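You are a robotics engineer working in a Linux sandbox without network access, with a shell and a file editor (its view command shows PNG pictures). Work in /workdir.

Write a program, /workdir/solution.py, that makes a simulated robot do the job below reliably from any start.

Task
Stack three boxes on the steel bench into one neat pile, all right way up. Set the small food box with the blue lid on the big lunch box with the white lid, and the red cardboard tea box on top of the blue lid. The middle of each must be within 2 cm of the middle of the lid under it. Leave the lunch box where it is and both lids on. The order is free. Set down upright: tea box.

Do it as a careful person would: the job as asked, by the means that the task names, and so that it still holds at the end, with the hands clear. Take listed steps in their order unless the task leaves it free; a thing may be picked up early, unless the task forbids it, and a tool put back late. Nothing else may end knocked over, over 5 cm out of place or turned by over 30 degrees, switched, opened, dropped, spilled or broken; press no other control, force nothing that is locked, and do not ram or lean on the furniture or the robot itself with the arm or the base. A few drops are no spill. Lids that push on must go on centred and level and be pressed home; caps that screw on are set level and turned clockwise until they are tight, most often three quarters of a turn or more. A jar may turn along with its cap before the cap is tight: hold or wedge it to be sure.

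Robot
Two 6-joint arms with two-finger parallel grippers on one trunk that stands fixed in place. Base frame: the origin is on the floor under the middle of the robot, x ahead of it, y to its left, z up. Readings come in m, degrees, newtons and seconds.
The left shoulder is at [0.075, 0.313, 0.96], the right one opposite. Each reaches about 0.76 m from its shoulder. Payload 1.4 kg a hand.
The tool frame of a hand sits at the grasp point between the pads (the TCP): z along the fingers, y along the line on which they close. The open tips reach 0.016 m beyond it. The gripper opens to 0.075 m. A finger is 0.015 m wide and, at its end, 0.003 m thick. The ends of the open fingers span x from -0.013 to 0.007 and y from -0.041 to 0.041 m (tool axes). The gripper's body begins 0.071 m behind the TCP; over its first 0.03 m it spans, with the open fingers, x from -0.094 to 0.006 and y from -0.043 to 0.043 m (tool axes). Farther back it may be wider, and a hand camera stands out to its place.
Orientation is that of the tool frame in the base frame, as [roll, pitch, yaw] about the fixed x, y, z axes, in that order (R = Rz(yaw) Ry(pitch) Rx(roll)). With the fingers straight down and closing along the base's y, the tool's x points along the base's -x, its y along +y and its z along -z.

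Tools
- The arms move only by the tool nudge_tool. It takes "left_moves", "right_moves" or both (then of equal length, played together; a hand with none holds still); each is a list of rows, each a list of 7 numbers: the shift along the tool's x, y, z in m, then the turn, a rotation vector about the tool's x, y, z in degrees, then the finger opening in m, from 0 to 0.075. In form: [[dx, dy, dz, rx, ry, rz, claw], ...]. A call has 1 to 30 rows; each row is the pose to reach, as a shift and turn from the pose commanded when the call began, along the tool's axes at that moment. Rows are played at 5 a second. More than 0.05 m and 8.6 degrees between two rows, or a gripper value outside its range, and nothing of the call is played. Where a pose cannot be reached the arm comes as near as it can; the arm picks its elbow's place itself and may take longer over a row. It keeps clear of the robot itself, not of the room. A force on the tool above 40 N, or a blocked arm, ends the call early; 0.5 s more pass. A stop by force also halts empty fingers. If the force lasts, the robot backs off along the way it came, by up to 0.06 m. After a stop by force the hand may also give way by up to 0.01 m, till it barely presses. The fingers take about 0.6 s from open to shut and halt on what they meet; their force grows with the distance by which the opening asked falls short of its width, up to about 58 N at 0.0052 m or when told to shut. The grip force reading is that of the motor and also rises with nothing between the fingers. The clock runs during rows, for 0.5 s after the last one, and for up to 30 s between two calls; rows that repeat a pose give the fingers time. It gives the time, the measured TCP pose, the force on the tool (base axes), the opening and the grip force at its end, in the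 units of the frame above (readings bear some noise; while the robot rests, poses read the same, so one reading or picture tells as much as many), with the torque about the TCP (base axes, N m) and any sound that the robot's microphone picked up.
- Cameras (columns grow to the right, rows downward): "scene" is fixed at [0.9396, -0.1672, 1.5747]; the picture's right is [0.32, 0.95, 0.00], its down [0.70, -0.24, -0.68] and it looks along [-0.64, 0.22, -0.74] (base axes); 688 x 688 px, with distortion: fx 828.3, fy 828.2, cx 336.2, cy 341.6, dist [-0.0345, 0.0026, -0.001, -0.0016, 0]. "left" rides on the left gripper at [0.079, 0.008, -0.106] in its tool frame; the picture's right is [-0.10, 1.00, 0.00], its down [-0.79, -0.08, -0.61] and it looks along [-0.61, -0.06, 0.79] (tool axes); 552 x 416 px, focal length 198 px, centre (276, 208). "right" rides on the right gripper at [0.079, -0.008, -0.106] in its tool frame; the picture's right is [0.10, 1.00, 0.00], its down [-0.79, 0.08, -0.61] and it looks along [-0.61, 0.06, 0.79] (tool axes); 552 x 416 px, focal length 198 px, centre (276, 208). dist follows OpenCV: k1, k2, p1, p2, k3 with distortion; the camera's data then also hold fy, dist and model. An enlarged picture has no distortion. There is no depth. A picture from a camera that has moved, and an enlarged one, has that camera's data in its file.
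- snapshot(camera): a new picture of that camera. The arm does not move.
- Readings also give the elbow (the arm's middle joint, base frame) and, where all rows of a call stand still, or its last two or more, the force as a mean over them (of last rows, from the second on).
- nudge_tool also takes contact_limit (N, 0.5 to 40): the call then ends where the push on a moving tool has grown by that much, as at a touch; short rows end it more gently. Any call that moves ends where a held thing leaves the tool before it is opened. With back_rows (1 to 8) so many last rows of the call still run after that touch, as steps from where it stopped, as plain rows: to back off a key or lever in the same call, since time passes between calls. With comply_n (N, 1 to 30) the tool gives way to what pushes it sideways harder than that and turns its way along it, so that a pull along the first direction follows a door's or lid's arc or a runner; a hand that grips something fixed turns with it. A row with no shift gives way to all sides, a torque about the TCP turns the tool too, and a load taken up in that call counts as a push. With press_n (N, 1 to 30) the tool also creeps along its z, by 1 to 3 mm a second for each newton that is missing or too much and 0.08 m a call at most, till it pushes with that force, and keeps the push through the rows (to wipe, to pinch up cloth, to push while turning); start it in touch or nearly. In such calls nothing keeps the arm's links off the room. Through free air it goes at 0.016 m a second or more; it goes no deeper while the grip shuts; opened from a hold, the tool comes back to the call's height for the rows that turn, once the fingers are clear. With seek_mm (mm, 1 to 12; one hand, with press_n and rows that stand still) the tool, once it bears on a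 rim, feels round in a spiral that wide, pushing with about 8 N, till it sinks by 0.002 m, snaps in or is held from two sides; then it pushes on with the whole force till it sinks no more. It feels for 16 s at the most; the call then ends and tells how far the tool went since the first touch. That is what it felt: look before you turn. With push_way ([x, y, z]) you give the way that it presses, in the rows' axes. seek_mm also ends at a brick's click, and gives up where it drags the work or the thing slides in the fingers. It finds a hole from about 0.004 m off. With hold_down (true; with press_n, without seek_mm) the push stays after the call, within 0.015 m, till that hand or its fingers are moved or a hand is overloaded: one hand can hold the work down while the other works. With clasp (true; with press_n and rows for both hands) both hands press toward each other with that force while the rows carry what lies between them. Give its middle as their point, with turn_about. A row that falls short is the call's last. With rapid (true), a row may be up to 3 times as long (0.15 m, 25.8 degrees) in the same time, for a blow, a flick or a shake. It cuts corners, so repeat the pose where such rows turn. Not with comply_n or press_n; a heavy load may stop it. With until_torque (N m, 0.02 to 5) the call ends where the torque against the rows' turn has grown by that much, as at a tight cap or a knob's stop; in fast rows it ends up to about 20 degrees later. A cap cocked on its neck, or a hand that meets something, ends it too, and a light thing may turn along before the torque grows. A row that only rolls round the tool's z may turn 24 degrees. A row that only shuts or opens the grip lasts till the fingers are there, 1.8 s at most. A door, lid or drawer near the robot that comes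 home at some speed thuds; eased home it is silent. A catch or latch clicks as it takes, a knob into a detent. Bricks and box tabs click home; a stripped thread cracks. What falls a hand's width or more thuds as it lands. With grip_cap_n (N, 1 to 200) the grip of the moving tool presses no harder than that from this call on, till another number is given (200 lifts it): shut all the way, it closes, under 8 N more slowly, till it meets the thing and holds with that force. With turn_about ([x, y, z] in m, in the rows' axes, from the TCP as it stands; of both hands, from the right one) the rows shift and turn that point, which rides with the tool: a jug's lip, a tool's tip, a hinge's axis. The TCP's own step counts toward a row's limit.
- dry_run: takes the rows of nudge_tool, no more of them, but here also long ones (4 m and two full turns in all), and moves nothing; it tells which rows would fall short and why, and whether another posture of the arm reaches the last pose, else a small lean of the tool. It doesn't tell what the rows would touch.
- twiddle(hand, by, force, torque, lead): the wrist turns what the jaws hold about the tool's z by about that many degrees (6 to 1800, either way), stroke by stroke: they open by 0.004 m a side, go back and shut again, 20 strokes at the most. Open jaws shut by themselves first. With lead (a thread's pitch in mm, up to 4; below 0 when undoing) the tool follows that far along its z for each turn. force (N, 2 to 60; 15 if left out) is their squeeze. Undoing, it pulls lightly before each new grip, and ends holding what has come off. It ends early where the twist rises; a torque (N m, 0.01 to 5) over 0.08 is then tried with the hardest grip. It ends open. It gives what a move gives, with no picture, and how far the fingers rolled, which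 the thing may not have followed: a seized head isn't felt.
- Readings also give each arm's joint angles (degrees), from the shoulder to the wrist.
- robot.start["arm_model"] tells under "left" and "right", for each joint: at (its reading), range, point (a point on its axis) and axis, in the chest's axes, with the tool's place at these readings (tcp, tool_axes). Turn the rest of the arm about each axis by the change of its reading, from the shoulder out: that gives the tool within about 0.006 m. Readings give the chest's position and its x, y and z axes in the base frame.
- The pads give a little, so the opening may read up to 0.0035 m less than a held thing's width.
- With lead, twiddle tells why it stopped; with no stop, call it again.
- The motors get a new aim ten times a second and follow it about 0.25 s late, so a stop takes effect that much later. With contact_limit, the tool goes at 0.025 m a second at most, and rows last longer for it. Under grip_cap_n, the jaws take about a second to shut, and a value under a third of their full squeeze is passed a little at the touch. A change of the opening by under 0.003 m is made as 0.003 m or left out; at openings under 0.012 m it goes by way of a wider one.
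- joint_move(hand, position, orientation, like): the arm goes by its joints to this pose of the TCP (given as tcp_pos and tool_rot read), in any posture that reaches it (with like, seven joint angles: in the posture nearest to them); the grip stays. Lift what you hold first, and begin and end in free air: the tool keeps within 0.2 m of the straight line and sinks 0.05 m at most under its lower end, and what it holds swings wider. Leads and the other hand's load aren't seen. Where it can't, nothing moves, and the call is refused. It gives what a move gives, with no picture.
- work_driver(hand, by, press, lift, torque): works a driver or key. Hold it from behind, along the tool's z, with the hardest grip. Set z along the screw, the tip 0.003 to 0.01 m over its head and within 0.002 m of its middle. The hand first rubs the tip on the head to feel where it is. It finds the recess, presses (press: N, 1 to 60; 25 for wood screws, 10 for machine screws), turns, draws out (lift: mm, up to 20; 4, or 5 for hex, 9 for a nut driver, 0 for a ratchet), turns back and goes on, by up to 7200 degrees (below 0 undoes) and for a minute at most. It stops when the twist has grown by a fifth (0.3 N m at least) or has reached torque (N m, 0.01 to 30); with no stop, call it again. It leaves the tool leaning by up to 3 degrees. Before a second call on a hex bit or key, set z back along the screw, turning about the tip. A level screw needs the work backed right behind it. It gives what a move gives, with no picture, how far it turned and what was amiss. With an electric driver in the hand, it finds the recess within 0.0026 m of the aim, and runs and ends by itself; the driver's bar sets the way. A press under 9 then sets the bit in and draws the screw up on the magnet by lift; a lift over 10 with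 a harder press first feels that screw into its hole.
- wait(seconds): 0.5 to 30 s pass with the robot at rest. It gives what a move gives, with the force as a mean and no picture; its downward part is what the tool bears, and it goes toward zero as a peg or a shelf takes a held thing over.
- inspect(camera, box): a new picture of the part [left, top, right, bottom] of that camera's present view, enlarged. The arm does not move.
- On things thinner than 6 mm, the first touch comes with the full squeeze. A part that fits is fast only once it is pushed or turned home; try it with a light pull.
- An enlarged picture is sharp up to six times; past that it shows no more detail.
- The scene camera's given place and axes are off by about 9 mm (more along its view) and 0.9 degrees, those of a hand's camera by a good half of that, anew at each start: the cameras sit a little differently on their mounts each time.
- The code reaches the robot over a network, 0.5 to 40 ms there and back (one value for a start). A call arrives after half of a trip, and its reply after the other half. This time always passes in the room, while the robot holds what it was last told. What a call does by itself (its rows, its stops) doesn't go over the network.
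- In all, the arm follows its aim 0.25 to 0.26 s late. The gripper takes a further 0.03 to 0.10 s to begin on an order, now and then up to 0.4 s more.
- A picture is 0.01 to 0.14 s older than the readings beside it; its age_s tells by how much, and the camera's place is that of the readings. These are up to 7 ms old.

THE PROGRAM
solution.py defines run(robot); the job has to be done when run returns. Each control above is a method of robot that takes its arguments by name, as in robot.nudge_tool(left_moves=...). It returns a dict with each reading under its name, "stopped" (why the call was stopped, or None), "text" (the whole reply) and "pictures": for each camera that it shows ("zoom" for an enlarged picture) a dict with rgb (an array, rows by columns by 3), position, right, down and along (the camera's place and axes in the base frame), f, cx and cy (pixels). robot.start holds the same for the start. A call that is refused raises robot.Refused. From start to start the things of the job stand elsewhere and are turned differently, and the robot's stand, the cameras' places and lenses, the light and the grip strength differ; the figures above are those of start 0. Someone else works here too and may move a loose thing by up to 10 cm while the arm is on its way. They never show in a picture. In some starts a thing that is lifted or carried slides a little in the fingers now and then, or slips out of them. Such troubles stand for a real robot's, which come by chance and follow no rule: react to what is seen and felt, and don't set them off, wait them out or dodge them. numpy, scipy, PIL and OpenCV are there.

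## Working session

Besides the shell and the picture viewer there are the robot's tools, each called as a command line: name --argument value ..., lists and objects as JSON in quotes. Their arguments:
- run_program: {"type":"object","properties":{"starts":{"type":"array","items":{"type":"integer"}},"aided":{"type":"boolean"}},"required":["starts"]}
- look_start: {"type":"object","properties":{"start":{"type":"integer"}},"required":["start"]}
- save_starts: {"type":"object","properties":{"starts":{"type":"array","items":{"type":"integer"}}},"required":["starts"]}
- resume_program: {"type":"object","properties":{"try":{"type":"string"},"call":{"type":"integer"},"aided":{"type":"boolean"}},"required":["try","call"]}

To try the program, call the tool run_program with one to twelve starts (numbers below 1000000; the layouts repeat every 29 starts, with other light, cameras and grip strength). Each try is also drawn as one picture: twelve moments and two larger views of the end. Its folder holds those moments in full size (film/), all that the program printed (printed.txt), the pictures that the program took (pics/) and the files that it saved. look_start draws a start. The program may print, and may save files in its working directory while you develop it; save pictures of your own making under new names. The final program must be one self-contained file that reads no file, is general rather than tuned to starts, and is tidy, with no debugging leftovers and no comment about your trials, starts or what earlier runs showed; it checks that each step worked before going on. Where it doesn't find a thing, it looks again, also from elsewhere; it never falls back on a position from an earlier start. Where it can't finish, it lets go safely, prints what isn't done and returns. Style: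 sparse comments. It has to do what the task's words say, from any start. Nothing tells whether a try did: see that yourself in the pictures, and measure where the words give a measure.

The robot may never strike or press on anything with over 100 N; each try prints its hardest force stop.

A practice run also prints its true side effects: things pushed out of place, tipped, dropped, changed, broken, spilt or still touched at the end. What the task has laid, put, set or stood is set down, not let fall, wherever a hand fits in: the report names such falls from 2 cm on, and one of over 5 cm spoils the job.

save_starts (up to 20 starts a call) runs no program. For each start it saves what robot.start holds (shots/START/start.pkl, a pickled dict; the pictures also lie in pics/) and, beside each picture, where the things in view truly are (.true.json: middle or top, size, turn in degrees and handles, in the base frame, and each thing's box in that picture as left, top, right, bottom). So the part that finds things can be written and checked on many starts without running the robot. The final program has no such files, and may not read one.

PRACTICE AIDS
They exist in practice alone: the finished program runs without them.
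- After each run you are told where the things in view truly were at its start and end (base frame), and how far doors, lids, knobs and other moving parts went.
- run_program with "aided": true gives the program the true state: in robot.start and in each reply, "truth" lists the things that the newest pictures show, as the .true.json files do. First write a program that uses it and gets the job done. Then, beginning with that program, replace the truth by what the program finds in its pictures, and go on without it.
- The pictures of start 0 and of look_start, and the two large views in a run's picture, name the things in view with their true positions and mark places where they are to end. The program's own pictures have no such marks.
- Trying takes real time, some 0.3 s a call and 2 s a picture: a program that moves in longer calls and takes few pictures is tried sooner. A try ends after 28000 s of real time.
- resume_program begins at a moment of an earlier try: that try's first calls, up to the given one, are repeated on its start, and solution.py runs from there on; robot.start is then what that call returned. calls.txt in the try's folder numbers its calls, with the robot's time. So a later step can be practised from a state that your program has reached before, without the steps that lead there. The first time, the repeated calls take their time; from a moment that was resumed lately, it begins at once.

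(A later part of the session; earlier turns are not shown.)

```bash
cd /workdir; ls; wc -l src/*; cat build.sh; cat lg sm
```

```text
base.py
build.sh
dev.py
exp.py
kin.py
lg
log.txt
mont.py
pics
runs
shots
show_truth.py
sm
solution.py
src
start0
t1.py
t10.py
t11.py
t12.py
t13.py
t14.py
t15.py
t16.py
t17.py
t18.py
t2.py
t3.py
t3b.py
t4.py
t5.py
t6.py
t7.py
t8.py
t9.py
v
  214 src/arms.py
  128 src/debug.py
   69 src/head.py
  465 src/job.py
  387 src/vision.py
 1263 total
#!/bin/bash
cd /workdir
cat src/head.py src/vision.py src/arms.py src/job.py > solution.py
if [ "$1" = debug ]; then cat src/debug.py >> solution.py; fi
#!/bin/bash
# lg run_dir from to [all]
f=runs/$1/log.txt
if [ "$4" = all ]; then p='XXXX'; else p=' shift \|  go \|   track\|   search\| lower to\|  scan'; fi
grep -v "$p" $f | awk -v a=${2:-0} -v b=${3:-9999} '$1>=a && $1<=b' | sed 's/ t0\.0//g; s/  */ /g; s/ t0 / /g; s/\[ /[/g; s/ box//g' | cut -c1-${W:-170}
#!/bin/bash
# sm run : short summary of a run
for d in runs/$1_start*; do echo "== $d"; grep "PRINT\|STOPPED\|FAILED" $d/log.txt | cut -c1-150; echo "   short: $(grep -c 'out of reach' $d/log.txt)  $(grep survey $d/log.txt | tail -1 | sed 's/.*offsets/offsets/; s/  */ /g; s/tilt 0\/0//g')"; done
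```

```bash
cd /workdir; cat src/head.py src/vision.py
```

```text
"""Stack the food box on the lunch box and the tea box on the food box."""
import copy
import itertools
from collections import namedtuple

import cv2
import numpy as np
from scipy.ndimage import gaussian_filter1d
from scipy.spatial.transform import Rotation

BENCH = 0.80
HIGH = 1.04
OPEN = 0.075
SAG = 0.018
TIP = np.array([0.0, 0.0, 0.016])
UP = np.array([0.0, 0.0, 1.0])
HANDS = ("left", "right")


def turn(degrees):
    return Rotation.from_rotvec(degrees, degrees=True).as_matrix()


def rotvec(R):
    return Rotation.from_matrix(R).as_rotvec(degrees=True)


def wrap(angle, period=180.0):
    return (angle + period / 2) % period - period / 2


class Pose:
    def __init__(self, p, R=np.eye(3)):
        self.p, self.R = np.array(p, float), np.array(R, float)

    @classmethod
    def upright(cls, x, y, z, yaw):
        return cls([x, y, z], turn([0, 0, yaw]))

    def __mul__(self, other):
        return Pose(self(other.p), self.R @ other.R)

    def __call__(self, points):
        return np.asarray(points, float) @ self.R.T + self.p

    def inv(self):
        return Pose(-self.R.T @ self.p, self.R.T)

    def shifted(self, d):
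        return Pose(self.p + d, self.R)

    def turned(self, R, about):
        return Pose(about + R @ (self.p - about), R @ self.R)

    def toward(self, other, share):
        return Pose(self.p + share * (other.p - self.p), turn(share * rotvec(other.R @ self.R.T)) @ self.R)

    @property
    def yaw(self):
        return np.degrees(np.arctan2(self.R[1, 0], self.R[0, 0]))

    @property
    def tilt(self):
        return np.degrees(np.arccos(np.clip(self.R[2, 2], -1, 1)))


ORIGIN = Pose([0, 0, 0])


def ring(half_length, half_width, radius, z, steps=6):
    points = []
    for k, (sx, sy) in enumerate([(1, 1), (-1, 1), (-1, -1), (1, -1)]):
        for a in np.radians(90 * k + np.linspace(0, 90, steps)):
            points.append([sx * (half_length - radius) + radius * np.cos(a),
                           sy * (half_width - radius) + radius * np.sin(a), z])
    return np.array(points)


class Shape:
    """The coloured skin of a thing, lofted through rings from the bottom up."""

    def __init__(self, colour, rings, capped=True, blind=None):
        self.colour, self.blind = colour, blind
        self.points = np.vstack(rings)
        self.half = np.abs(self.points[:, :2]).max(0)
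        self.height = self.points[:, 2].max()
        n = len(rings[0])
        self.faces = [[k * n + i, k * n + (i + 1) % n, (k + 1) * n + (i + 1) % n, (k + 1) * n + i]
                      for k in range(len(rings) - 1) for i in range(n)]
        if capped:
            self.faces.append(list(range(len(self.points) - n, len(self.points))))
        corners = [self.points[f] for f in self.faces]
        self.centres = np.array([c.mean(0) for c in corners])
        self.normals = np.array([np.cross(c, np.roll(c, -1, 0)).sum(0) for c in corners])
        owner = {(a, b): k for k, f in enumerate(self.faces) for a, b in zip(f, f[1:] + f[:1])}
        self.edges = np.array([(a, b, k, owner.get((b, a), -1)) for (a, b), k in owner.items()])

    def facing(self, eye):
        return ((eye - self.centres) * self.normals).sum(1) > 0

    def outline(self, eye, spacing):
        """Points and directions along the border of the faces that are seen from eye."""
        front = np.append(self.facing(eye), False)
        edges = self.edges[front[self.edges[:, 2]] & ~front[self.edges[:, 3]]]
        a, d = self.points[edges[:, 0]], self.points[edges[:, 1]] - self.points[edges[:, 0]]
        length = np.linalg.norm(d, axis=1)
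        ends = np.cumsum(length)
        s = np.arange(spacing / 2, ends[-1] if len(ends) else 0, spacing)
        k = np.searchsorted(ends, s)
        along = d[k] / length[k, None]
        points = a[k] + along * (s - ends[k] + length[k])[:, None]
        if self.colour == "white":
            # A shaded skirt leaves the edge of the bright top as the only clear one.
            low = points[:, 2] < self.height - RIM + 1e-6
            points, along = np.vstack([points, points[low] + UP * (RIM - 0.003)]), np.vstack([along, along[low]])
        shown = ~self.blind(*np.abs(points.T))
        return points[shown], along[shown]


def lid(colour, length, width, top, tab):
    a, b, r = length / 2, width / 2, CORNER
    rings = [ring(a - inset, b - inset, r - inset, top - depth)
             for inset, depth in [(0, RIM), (0, 0.004), (0.001, 0.0012), (0.004, 0)]]
    return Shape(colour, rings, blind=lambda x, y, z: (y < tab) & (x > a - 0.01) & (z < top - 0.012))


def finger(side, opening):
    rings = []
    for z, back, thick in [(-0.070, -0.094, 0.023), (-0.055, -0.094, 0.023), (-0.037, -0.052, 0.016),
                           (-0.012, -0.030, 0.007), (0.016, -0.006, 0.003)]:
        lo, hi = sorted([side * opening / 2, side * (opening / 2 + thick)])
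        rings.append(np.array([[0.006, hi, z], [back, hi, z], [back, lo, z], [0.006, lo, z]]))
    return Shape("dark", rings, blind=lambda x, y, z: z > 0.03)


def block(*spans):
    return np.array(list(itertools.product(*spans)))


def hand_parts(opening):
    """Corner points of convex pieces that make up a hand, in its tool frame."""
    parts = [finger(side, opening).points[k:k + 8] for side in (-1, 1) for k in range(0, 16, 4)]
    return parts + [block((-0.094, 0.007), (-0.052, 0.052), (-0.090, -0.060)),
                    block((-0.075, -0.012), (-0.030, 0.030), (-0.180, -0.090))]


CORNER, RIM, RECESS = 0.029, 0.017, 0.004
SHAPES = {
    "lunch box": lid("white", 0.200, 0.135, 0.070, tab=0.040),
    "food box": lid("blue", 0.170, 0.098, 0.068, tab=0.034),
    "tea box": Shape("red", [ring(0.0685, 0.031, 0.002, 0.001, 2), ring(0.0675, 0.029, 0.002, 0.051, 2),
                             ring(0.067, 0.024, 0.002, 0.077, 2)], capped=False,
                     blind=lambda x, y, z: (x > 0.06) & (y < 0.028) & (z < 0.01)),
}
LUNCH, FOOD, TEA = SHAPES
CAMERA = block((0.070, 0.102), (-0.022, 0.022), (-0.135, -0.103))
FIXED = [1e-6] * 6
WIDE, FINE = (0.012, 0.008, 0.005, 0.003, 0.002, 0.002), (0.004, 0.003, 0.002, 0.002)
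ON_PLANE = [0.03, 0.03, 1e-6, 1e-6, 1e-6, 8]
SWELL = 0.7


def ramp(v, lo, hi):
    return np.clip((v - lo) / (hi - lo), 0, 1)


def likeness(colour, rgb):
    r, g, b = rgb[..., 0], rgb[..., 1], rgb[..., 2]
    if colour == "blue":
        return ramp((b - r) / (b + r + 20), -0.03, 0.10) * ramp((b - g) / (b + g + 20), -0.02, 0.015)
    if colour == "red":
        return ramp((r - g) / (r + g + 15), 0.15, 0.40) * ramp((g - b) / (r + 15), 0.20, 0.10)
    if colour == "white":
        return ramp(g, 60, 190) * ramp((rgb.max(-1) - rgb.min(-1)) / (g + 20), 0.34, 0.20)
    return ramp(rgb.mean(-1), 150, 20)


class View:
    """A picture with the pose of its camera (x right, y down, z along the view)."""

    def __init__(self, picture):
        self.rgb = np.asarray(picture["rgb"], np.float32)
        self.f = np.array([picture["f"], picture.get("fy", picture["f"])], float)
        self.centre = np.array([picture["cx"], picture["cy"]], float) - 0.5
        self.dist = picture.get("dist")
        axes = np.column_stack([picture["right"], picture["down"], picture["along"]])
        self.pose = Pose(picture["position"], Rotation.from_matrix(axes).as_matrix())
        self.slack, self.pivot = FIXED, None
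        self.free = np.ones(self.rgb.shape[:2], np.float32)
        self.likes = {shape.colour: likeness(shape.colour, self.rgb[::2, ::2]) for shape in SHAPES.values()}

    def camera(self):
        return Body(self.pose, self.slack, pivot=self.pivot)

    def at(self, pose):
        view = copy.copy(self)
        view.pose = pose
        return view

    def project(self, points, pose=None):
        d = (pose or self.pose).inv()(points)
        uv = d[..., :2] / np.maximum(d[..., 2:], 1e-3)
        if self.dist is not None:
            k1, k2, p1, p2, _ = self.dist
            x, y = np.clip(uv[..., 0], -1, 1), np.clip(uv[..., 1], -1, 1)
            r2 = x * x + y * y
            k = k1 * r2 + k2 * r2 * r2
            uv = uv + np.stack([x * k + 2 * p1 * x * y + p2 * (r2 + 2 * x * x),
                                y * k + p1 * (r2 + 2 * y * y) + 2 * p2 * x * y], -1)
        return np.clip(uv * self.f + self.centre, -2e4, 2e4)

    def on_plane(self, pixel, z):
        ray = self.pose.R @ np.append((pixel - self.centre) / self.f, 1.0)
        return self.pose.p + ray * (z - self.pose.p[2]) / min(ray[2], -1e-3)

    def sample(self, image, pixels):
        pixels = pixels.astype(np.float32)
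        return cv2.remap(image, pixels[..., 0], pixels[..., 1], cv2.INTER_LINEAR)

    def without(self, hulls):
        view = copy.copy(self)
        view.free = self.free.copy()
        for points in hulls:
            view.hide(points)
        return view

    def hide(self, points, margin=2):
        points = points[self.pose.inv()(points)[:, 2] > 0.01]
        if len(points) > 2:
            hull = cv2.convexHull(self.project(points).astype(np.int32))
            cv2.fillConvexPoly(self.free, hull, 0.0)
            cv2.polylines(self.free, [hull], True, 0.0, 2 * margin + 1)

    def silhouette(self, shape, pose, camera=None):
        """The shape's pixels, at half the picture's size."""
        camera = camera or self.pose
        mask = np.zeros(self.free[::2, ::2].shape, np.uint8)
        if camera.inv()(pose(shape.points))[:, 2].min() < 0.02:
            return mask
        pixels = np.round(self.project(pose(shape.points), camera) * 4).astype(np.int32)
        for k in np.flatnonzero(shape.facing(pose.inv()(camera.p))):
            cv2.fillConvexPoly(mask, pixels[shape.faces[k]], 1, shift=3)
        return mask


def find_edges(view, camera, shape, pose, reach):
    """Search for the colour's edge across the outline.

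    Returns, for each point: its place, the way across, a pixel's size there, the distance to the edge,
    how clear the edge is and how well the point is in view.
    """
    local, along = shape.outline(pose.inv()(camera.p), 0.003)
    points = pose(local)
    if len(points) == 0:
        return points, points, *np.zeros((4, 0))
    pixels = view.project(points, camera)
    slopes = np.stack([view.project(points + 1e-4 * e, camera) - pixels for e in np.eye(3)], -1) / 1e-4
    tangent = np.einsum("nij,nj->ni", slopes, along @ pose.R.T)
    length = np.linalg.norm(tangent, axis=1) + 1e-9
    tangent /= length[:, None]
    normal = np.column_stack([-tangent[:, 1], tangent[:, 0]])
    gradient = np.einsum("ni,nij->nj", normal, slopes)
    scale = np.linalg.norm(gradient, axis=1) + 1e-9
    pitch = np.clip(0.0005 * scale, 0.5, 1.5)
    half = int(np.clip(reach * np.median(scale / pitch), 3, 60))
    steps = np.arange(-half - 5, half + 6)
    line = pixels[:, None] + (steps[None] * pitch[:, None])[..., None] * normal[:, None]
    rgb = sum(view.sample(view.rgb, line + k * (pitch[:, None] * tangent)[:, None]) for k in (-3, -1.5, 0, 1.5, 3)) / 5
    free = view.sample(view.free, line) > 0.99
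    like = likeness(shape.colour, rgb)
    change = np.linalg.norm(gaussian_filter1d(rgb, 1.0, axis=1, order=1), axis=2)
    i = np.arange(5, len(steps) - 5)
    inside = (like[:, i - 3] + like[:, i - 5]) / 2
    drop = inside - (like[:, i + 3] + like[:, i + 5]) / 2
    strength = change[:, i] ** 2 / (change[:, i] ** 2 + 20)
    score = strength * inside * (0.5 + 0.5 * np.clip(3 * drop, -1, 1) if shape.colour == "white" else drop)
    score *= (change[:, i] >= change[:, i - 1]) & (change[:, i] >= change[:, i + 1])
    score *= free[:, i - 5] & free[:, i] & free[:, i + 5]
    best = (score * (1 - 0.5 * (steps[i] / half) ** 2)).argmax(1)
    rows, j = np.arange(len(best)), best + 5
    lo, mid, hi = change[rows, j - 1], change[rows, j], change[rows, j + 1]
    offset = (steps[j] + np.clip(0.5 * (lo - hi) / np.minimum(lo - 2 * mid + hi, -1e-6), -0.5, 0.5)) * pitch
    seen = free[:, half + 5] * np.clip(length / scale, 0, 1)
    return points, gradient / scale[:, None], 1 / scale, offset / scale, ramp(score[rows, best], 0.04, 0.22) * seen, seen


class Body:
    """A pose that a fit may adjust, about a pivot and within a slack in x, y, z (m) and about them (degrees).

    Pose, pivot, slack and the likeliest pose are given in the frame of the body that carries this one.
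    """

    def __init__(self, pose, slack=FIXED, carrier=None, pivot=None, likeliest=None):
        self.local, self.carrier, self.likeliest = pose, carrier, likeliest or pose
        self.slack = np.array(slack) * np.repeat([1, np.pi / 180], 3)
        self.pivot = np.zeros(3) if pivot is None else self.likeliest.inv()(pivot)
        self.chain = [self] + (carrier.chain if carrier else [])

    @property
    def frame(self):
        return self.carrier.pose if self.carrier else ORIGIN

    @property
    def pose(self):
        return self.frame * self.local

    def strain(self):
        shift = self.local(self.pivot) - self.likeliest(self.pivot)
        return np.append(shift, np.radians(rotvec(self.local.R @ self.likeliest.R.T))) / self.slack

    def sway(self, points, ways):
        """How far points that ride on this body go along their ways for each slack's worth of change."""
        R = self.frame.R
        return np.hstack([ways @ R, np.cross(points - self.pose(self.pivot), ways) @ R]) * self.slack

    def adjust(self, step):
        step = step * self.slack
        self.local = self.local.turned(turn(np.degrees(step[3:])), self.local(self.pivot)).shifted(step[:3])


def fit(sights, reaches=WIDE):
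    """Adjust cameras and things to the pictures' edges; a sight is (view, camera, shape, thing).

    Returns, for each sight, how many points of the outline met an edge and how many were in view.
    """
    bodies = list(dict.fromkeys(body for _, camera, _, thing in sights for body in camera.chain + thing.chain))
    for reach in reaches:
        rows, gaps, weights, spans = [], [], [], []
        for (view, camera, shape, thing), own in zip(sights, np.eye(len(sights))):
            points, ways, pixel, gap, weight, seen = find_edges(view, camera.pose, shape, thing.pose, reach)
            sways = [((body in thing.chain) - (body in camera.chain)) * body.sway(points, ways) for body in bodies]
            # Blur and glare swell or shrink a whole outline, which must not be taken for a change of distance.
            rows.append(np.hstack(sways + [np.outer(SWELL * pixel, own)]))
            gaps.append(gap)
            weights.append(weight)
            spans.append(seen)
        J, gap, weight = np.vstack(rows), np.concatenate(gaps), np.concatenate(weights)
        strain = np.concatenate([body.strain() for body in bodies] + [np.zeros(len(sights))])
        step = np.zeros(len(strain))
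        for tolerance in reach * np.array([1.0, 0.6, 0.4, 0.3, 0.25, 0.25]):
            w = weight / (1 + ((gap - J @ step) / tolerance) ** 2) ** 2 / max(0.0015, reach / 3) ** 2
            step = np.linalg.solve(J.T @ (J * w[:, None]) + np.eye(len(step)), J.T @ (w * gap) - strain)
        for body, part in zip(bodies, step[:-len(sights)].reshape(-1, 6)):
            body.adjust(part)
    return np.array([[w @ np.exp(-(g / 0.003) ** 4), s.sum()] for g, w, s in zip(gaps, weights, spans)])


def support(counts):
    met, seen = np.reshape(counts, (-1, 2)).sum(0)
    return met / (seen + 15)


def find_lid(view, shape, base, near=None, count=3):
    """Rough upright poses of a lid, best first, from a top view of the picture."""
    cell = 0.003
    xs, ys = np.arange(0.18, 0.82, cell), np.arange(-0.70, 0.60, cell)
    if near is not None:
        xs, ys = (np.arange(c - 0.3, c + 0.3, cell) for c in near[:2])
    grid = np.stack([*np.meshgrid(xs, ys), np.full((len(ys), len(xs)), base + shape.height - 0.004)], -1)
    pixels = view.project(grid)
    rgb = view.sample(cv2.GaussianBlur(view.rgb, (0, 0), 1.0), pixels)
    free = cv2.erode((view.sample(view.free, pixels) > 0.99).astype(np.float32), np.ones((3, 3)))
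    like = likeness(shape.colour, rgb)
    gx, gy = (cv2.Sobel(rgb, cv2.CV_32F, dx, 1 - dx) / 8 for dx in (1, 0))
    size = np.sqrt((gx * gx + gy * gy).sum(2))
    edge = size / (size + 6) * free
    cos2, sin2 = (gx * gx - gy * gy).sum(2) / (size ** 2 + 1), (2 * gx * gy).sum(2) / (size ** 2 + 1)
    plain = ramp(like, 0.1, 0.6 if shape.colour == 'blue' else 1.0) * (1 - ramp(size, 10, 30)) * free
    n = int((np.hypot(*shape.half) + 0.015) / cell)
    u, v = np.meshgrid(*[np.arange(-n, n + 1) * cell] * 2)

    def mean(image, kernel):
        return cv2.filter2D(image, -1, (kernel / np.abs(kernel).sum()).astype(np.float32),
                            borderType=cv2.BORDER_CONSTANT)

    best, best_yaw = np.zeros_like(like), np.zeros_like(like)
    for yaw in range(0, 180, 6):
        d = outline_distance(np.stack([u, v], -1) @ turn([0, 0, yaw])[:2, :2], shape.half, CORNER)
        rim, core = np.exp(-(d / 0.004) ** 2), 1.0 * (d < -0.006)
        way = 2 * np.arctan2(*np.gradient(d))
        shown = mean(free, core)
        filled = mean(plain, core) / (shown + 0.05)
        border = mean(edge * cos2, rim * np.cos(way)) * np.abs(rim * np.cos(way)).sum() / rim.sum()
        border += mean(edge * sin2, rim * np.sin(way)) * np.abs(rim * np.sin(way)).sum() / rim.sum()
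        score = filled ** 2 * np.maximum(border, 0) / (mean(free, rim) + 0.25) * (shown > 0.2)
        best_yaw[score > best] = yaw
        best = np.maximum(best, score)
    if near is not None:
        best *= np.linalg.norm(grid[..., :2] - near[:2], axis=-1) < 0.18
    found, least = [], max(0.02, 0.65 * best.max())
    for _ in range(count):
        i, j = np.unravel_index(best.argmax(), best.shape)
        if best[i, j] > least:
            found.append(Pose.upright(xs[j], ys[i], base, best_yaw[i, j]))
        cv2.circle(best, (int(j), int(i)), 10, 0, -1)
    return found


def outline_distance(xy, half, radius):
    q = np.abs(xy) - (np.asarray(half) - radius)
    return np.linalg.norm(np.maximum(q, 0), axis=-1) + np.minimum(q.max(-1), 0) - radius


def find_tea(view, base):
    """Rough upright poses of the tea box at the largest red patches."""
    red = cv2.morphologyEx((likeness("red", view.rgb) * view.free > 0.6).astype(np.uint8),
                           cv2.MORPH_CLOSE, np.ones((5, 5), np.uint8))
    _, _, stats, centres = cv2.connectedComponentsWithStats(red)
    areas, found = stats[1:, cv2.CC_STAT_AREA], []
    for k in [k for k in np.argsort(-areas)[:3] if areas[k] > max(60, areas.max() / 5)]:
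        x, y, _ = view.on_plane(centres[k + 1], base + 0.045)
        if 0.15 < x < 0.85 and abs(y) < 0.75:
            found += [pose for yaw in range(0, 180, 15) for pose in around(Pose.upright(x, y, base, yaw), 0.06, 0.015)]
    return found


def around(pose, reach, step, angles=(0,)):
    steps = np.arange(-round(reach / step), round(reach / step) + 1) * step
    return [Pose(pose.p + [dx, dy, 0], turn([0, 0, angle]) @ pose.R)
            for dx in steps for dy in steps for angle in angles if np.hypot(dx, dy) <= reach + 1e-6]


def contrast(view, shape, pose):
    """How well the silhouette stands out from its surroundings in the shape's colour."""
    inside = view.silhouette(shape, pose)
    x, y, w, h = cv2.boundingRect(inside)
    window = np.s_[max(y - 6, 0):y + h + 6, max(x - 6, 0):x + w + 6]
    like, free, inside = view.likes[shape.colour][window], view.free[::2, ::2][window], inside[window]
    outside = (cv2.dilate(inside, np.ones((11, 11), np.uint8)) - inside) * free
    inside = inside * free
    return (like * inside).sum() / (inside.sum() + 50) - (like * outside).sum() / (outside.sum() + 1)


def shortlist(views, shape, poses, count):
    return sorted(poses, key=lambda pose: -sum(contrast(view, shape, pose) for view in views))[:count]


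Match = namedtuple("Match", "quality pose cameras", defaults=(0.0, None, None))


def better(favoured, other, margin=1.0):
    return other if other.quality > margin * favoured.quality else favoured


def match(views, shape, poses, reaches=WIDE):
    """The best fit of a standing thing from several first guesses."""
    likes = [ramp(view.likes[shape.colour], 0.1, 0.5) for view in views]
    best = Match()
    for guess in poses:
        cameras, thing = [view.camera() for view in views], Body(guess, ON_PLANE)
        counts = fit([(view, camera, shape, thing) for view, camera in zip(views, cameras)], reaches)
        insides = [view.silhouette(shape, thing.pose, camera.pose) * view.free[::2, ::2]
                   for view, camera in zip(views, cameras)]
        filled = sum((like * inside).sum() for like, inside in zip(likes, insides)) / (sum(map(np.sum, insides)) + 30)
        best = better(best, Match(support(counts) * ramp(filled, 0.2, 0.6), thing.pose, [c.pose for c in cameras]))
    return best
```

```bash
cd /workdir; cat src/arms.py
```

```text
class Trouble(Exception):
    pass


class Arm:
    """One arm: its kinematics, the pose it is told (aim), the pose it reads and the pose it is seen to have."""

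    JOINTS = [0, 1, 3, 4, 5, 6]

    def __init__(self, robot, hand):
        self.robot, self.hand, self.side = robot, hand, 1 if hand == "left" else -1
        start = robot.start
        model = start["arm_model"][hand]
        chest = Pose(start["chest position"], np.transpose(start["chest axes"]))
        self.zero, self.range, points, axes = (np.array(model[k])[self.JOINTS] for k in ("at", "range", "point", "axis"))
        self.range = self.range + [2, -2]
        self.range[2, 0] = 25
        self.points, self.axes = chest(points), axes @ chest.R.T
        self.tool = chest * Pose(model["tcp"], Rotation.from_matrix(np.transpose(model["tool_axes"])).as_matrix())
        self.note(start)
        self.aim, self.claw = self.read, min(self.width, OPEN)
        self.offset, self.twist = np.zeros(3), np.eye(3)
        self.mount = self.given_mount = self.read.inv() * View(start["pictures"][hand]).pose
        self.parked = False

    def note(self, reply):
        rpy = reply[self.hand + "_tool_rot"]
        self.read = Pose(reply[self.hand + "_tcp_pos"], Rotation.from_euler("xyz", rpy, degrees=True).as_matrix())
        self.width = reply[self.hand + "_width"]
        self.angles = np.array(reply[self.hand + "_joint angles"])[self.JOINTS]

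    @property
    def pose(self):
        return Pose(self.read.p + self.offset, self.read.R @ self.twist)

    @pose.setter
    def pose(self, seen):
        self.offset, self.twist = seen.p - self.read.p, self.read.R.T @ seen.R

    def reading(self, pose):
        """What the motors read with the tool truly at this pose."""
        return Pose(pose.p - self.offset, pose.R @ self.twist.T)

    def forward(self, angles):
        chain, points, axes = ORIGIN, [], []
        for point, axis, R in zip(self.points, self.axes, turn(self.axes * (angles - self.zero)[:, None])):
            points.append(chain(point)), axes.append(chain.R @ axis)
            chain = chain * Pose(point - R @ point, R)
        return chain * self.tool, np.array(points), np.array(axes)

    def solve(self, pose):
        """Joint angles that bring the tool to a pose, or None."""
        goal = self.reading(pose)
        heading = -np.degrees(np.arctan2(*(goal.p - self.points[0])[1::-1]))
        angles = np.array([heading, 20, 110, 0, 90, 0], float)
        for _ in range(40):
            tool, points, axes = self.forward(angles)
            miss = np.concatenate([goal.p - tool.p, 0.2 * np.radians(rotvec(goal.R @ tool.R.T))])
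            if np.linalg.norm(miss) < 0.001:
                return angles
            J = np.vstack([np.cross(axes, tool.p - points).T, 0.2 * axes.T])
            step = np.degrees(np.linalg.solve(J.T @ J + 1e-4 * np.eye(6), J.T @ miss))
            angles = np.clip(angles + step * min(1, 25 / np.abs(step).max()), *self.range.T)
        return None

    def reaches(self, *poses):
        return all(self.solve(pose) is not None for pose in poses)

    def easier(self, pose):
        """The sense of a turn about the vertical that points the fingers more nearly away from the shoulder."""
        return np.sign(np.cross(pose.R[:, 2], pose.p - self.points[0])[2])

    def first_reached(self, poses):
        return next((pose for pose in poses if self.reaches(pose)), None)

    def eased(self, pose):
        """This pose or, if it is out of reach, one turned a little to another heading or lean."""
        angles = sorted(range(-42, 61, 6), key=lambda angle: abs(angle - 1))
        return self.first_reached(raised(pose.turned(turn(UP * angle * self.easier(pose)), pose.p), lean)
                                  for lean in (0, 12, 24) for angle in angles) or pose

    def move(self, aim, claw=None, speed=0.1, rest=1, **options):
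        """Take the aim along a straight line, gently at both ends."""
        change = self.aim.inv() * aim
        claw = self.claw if claw is None else claw
        twist = rotvec(change.R)
        rows = int(np.ceil(max(np.linalg.norm(change.p) / (0.2 * speed), np.linalg.norm(twist) / 5, 1)))
        if rows + rest > 30:
            self.move(self.aim.toward(aim, 0.5), claw, speed, rest, **options)
            return self.move(aim, claw, speed, rest, **options)
        shares = [(1 - np.cos(np.pi * min(k / rows, 1))) / 2 for k in range(1, rows + rest + 1)]
        moves = [[*map(float, change.p * s), *map(float, twist * s), float(self.claw + (claw - self.claw) * s)]
                 for s in shares]
        reply = self.robot.nudge_tool(**{self.hand + "_moves": moves}, **options)
        self.note(reply)
        self.aim, self.claw, self.parked = aim, claw, False
        stopped = reply["stopped"] or np.linalg.norm(aim.p - self.read.p) > 0.045 and "it fell short"
        if stopped or "out of reach" in reply["text"]:
            self.aim = self.read
        if stopped:
            raise Trouble(f"the {self.hand} arm was stopped ({stopped})")

    def shift(self, d, **options):
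        self.move(self.aim.shifted(d), **options)

    def go(self, pose, tolerance=0.004, **options):
        """Move straight to a pose, then make up for the distance by which the soft joints trail."""
        if np.linalg.norm(pose.p - self.pose.p) > 0.06:
            for between in [self.pose.toward(pose, share) for share in (0.25, 0.5, 0.75)]:
                if not self.reaches(between):
                    self.move(self.reading(self.eased(between)), **options)
        goal = self.reading(pose)
        way, lag = goal.p - self.read.p, self.aim.p - self.read.p
        lag[2] = lag[2] if abs(way[2]) < 0.002 or way[2] * lag[2] > 0 else 0.004 * np.sign(way[2])
        self.move(goal.shifted(np.clip(lag, [-0.003, -0.003, -0.018], [0.003, 0.003, 0.018])), **options)
        for _ in range(4):
            miss = goal.p - self.read.p
            if np.linalg.norm(miss) < tolerance:
                break
            lag = np.clip(self.aim.p + miss - goal.p, -0.025, 0.025)
            self.move(goal.shifted(lag), speed=0.04)

    def lower(self, z):
        """Sink in small steps toward a height at which something should bear the hand, till it stops following."""
        stalls = 0
        while self.pose.p[2] > z - 0.008 and stalls < 2:
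            before = self.pose.p[2]
            self.shift(-UP * np.clip(before - z - 0.006, 0.004, 0.02), speed=0.02)
            stalled = before - self.pose.p[2] < 0.0015
            stalls += stalled * (1 if before < z + 0.012 else 0.3)

    def rise(self, z):
        if self.pose.p[2] < z - 0.02:
            self.move(self.reading(self.eased(self.pose.shifted(UP * (z - self.pose.p[2])))))

    def swing(self, pose):
        """Go by the joints, through free air."""
        goal, angles = self.reading(pose), self.solve(pose)
        if angles is None:
            raise Trouble(f"the {self.hand} arm can't reach")
        try:
            reply = self.robot.joint_move(
                hand=self.hand, position=goal.p.tolist(), like=np.insert(angles, 2, 0).tolist(),
                orientation=Rotation.from_matrix(goal.R).as_euler("xyz", degrees=True).tolist())
        except self.robot.Refused as refusal:
            raise Trouble(f"the {self.hand} arm can't go there ({refusal})") from None
        self.note(reply)
        self.aim, self.parked = goal, False
        if reply["stopped"]:
            self.aim = self.read
            raise Trouble(f"the {self.hand} arm was stopped ({reply['stopped']})")

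    def park(self):
        if not self.parked:
            self.rise(HIGH)
            self.offset[2] = 0
            self.swing(pointing([0.20, 0.52 * self.side, HIGH], 60 * self.side, 12))
            self.parked = True

    def outlook(self, point):
        """A pose from which the camera looks down at a point from the shoulder's side, past the fingers; or None."""
        heading = np.degrees(np.arctan2(*(point - self.points[0])[1::-1]))
        camera = np.append((point - turn(UP * heading) @ [0.29, 0, 0])[:2], BENCH + 0.33)
        tools = (pointing(camera, heading + 20 * self.side, lean) for lean in range(28, 53, 4))
        return self.first_reached(tool.shifted(-tool.R @ self.mount.p) for tool in tools)

    def view(self):
        view = View(self.robot.snapshot(camera=self.hand)["pictures"][self.hand])
        self.read = view.pose * self.given_mount.inv()
        view.pose, view.pivot = self.pose * self.mount, self.pose.p
        return view

    def hulls(self):
        return [self.pose(part) for part in hand_parts(self.width)]

    def links(self):
        joints, cube = self.forward(self.angles)[1][1:] + self.offset, block(*[(-0.04, 0.04)] * 3)
        return [np.vstack([a + cube, b + cube]) for a, b in zip(joints, joints[1:])]

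    def calibrate(self):
        """Find where the camera sits on the hand from the outline of the open fingers, against changing backgrounds."""
        brightest = 0
        for k, (x, y) in enumerate([(0.28, 0.20), (0.36, 0.16), (0.32, 0.28), (0.30, 0.10)]):
            self.swing(pointing([x, y * self.side, HIGH], -15 * self.side, 10))
            view, camera = self.view(), Body(self.given_mount, [0.005] * 3 + [0.6] * 3)
            brightest = view.rgb = np.maximum(brightest, view.rgb)
            counts = fit([(view, camera, finger(side, self.width), Body(ORIGIN)) for side in (-1, 1)])
            if k and min(map(support, counts)) > 0.4:
                self.mount = camera.pose
                return


def pointing(position, heading, lean, roll=0):
    """A tool pose whose fingers lean from straight down toward a heading, with the camera beneath them."""
    return Pose(position, turn([0, 0, heading]) @ turn([0, -lean, 0]) @ np.diag([-1.0, 1, -1]) @ turn([0, 0, roll]))


def raised(tool, angle):
    """A tool pose with the fingers turned in their own planes, away from the camera."""
    return tool * Pose([0, 0, 0], turn([0, -angle, 0]))


def clearance(tool, opening, things):
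    """The least distance of a hand from the bench and from the given things."""
    points = tool([a + (b - a) * s for part in hand_parts(opening) + [CAMERA]
                   for a, b in itertools.combinations(part, 2) for s in (0, 0.33, 0.67, 1)])
    least = points[:, 2].min() - BENCH
    for name, pose in things.items():
        local = pose.inv()(points)
        beside = outline_distance(local[:, :2], SHAPES[name].half + 0.002, 0.003 if name == TEA else CORNER)
        least = min(least, np.maximum(beside, local[:, 2] - SHAPES[name].height).min())
    return least
```

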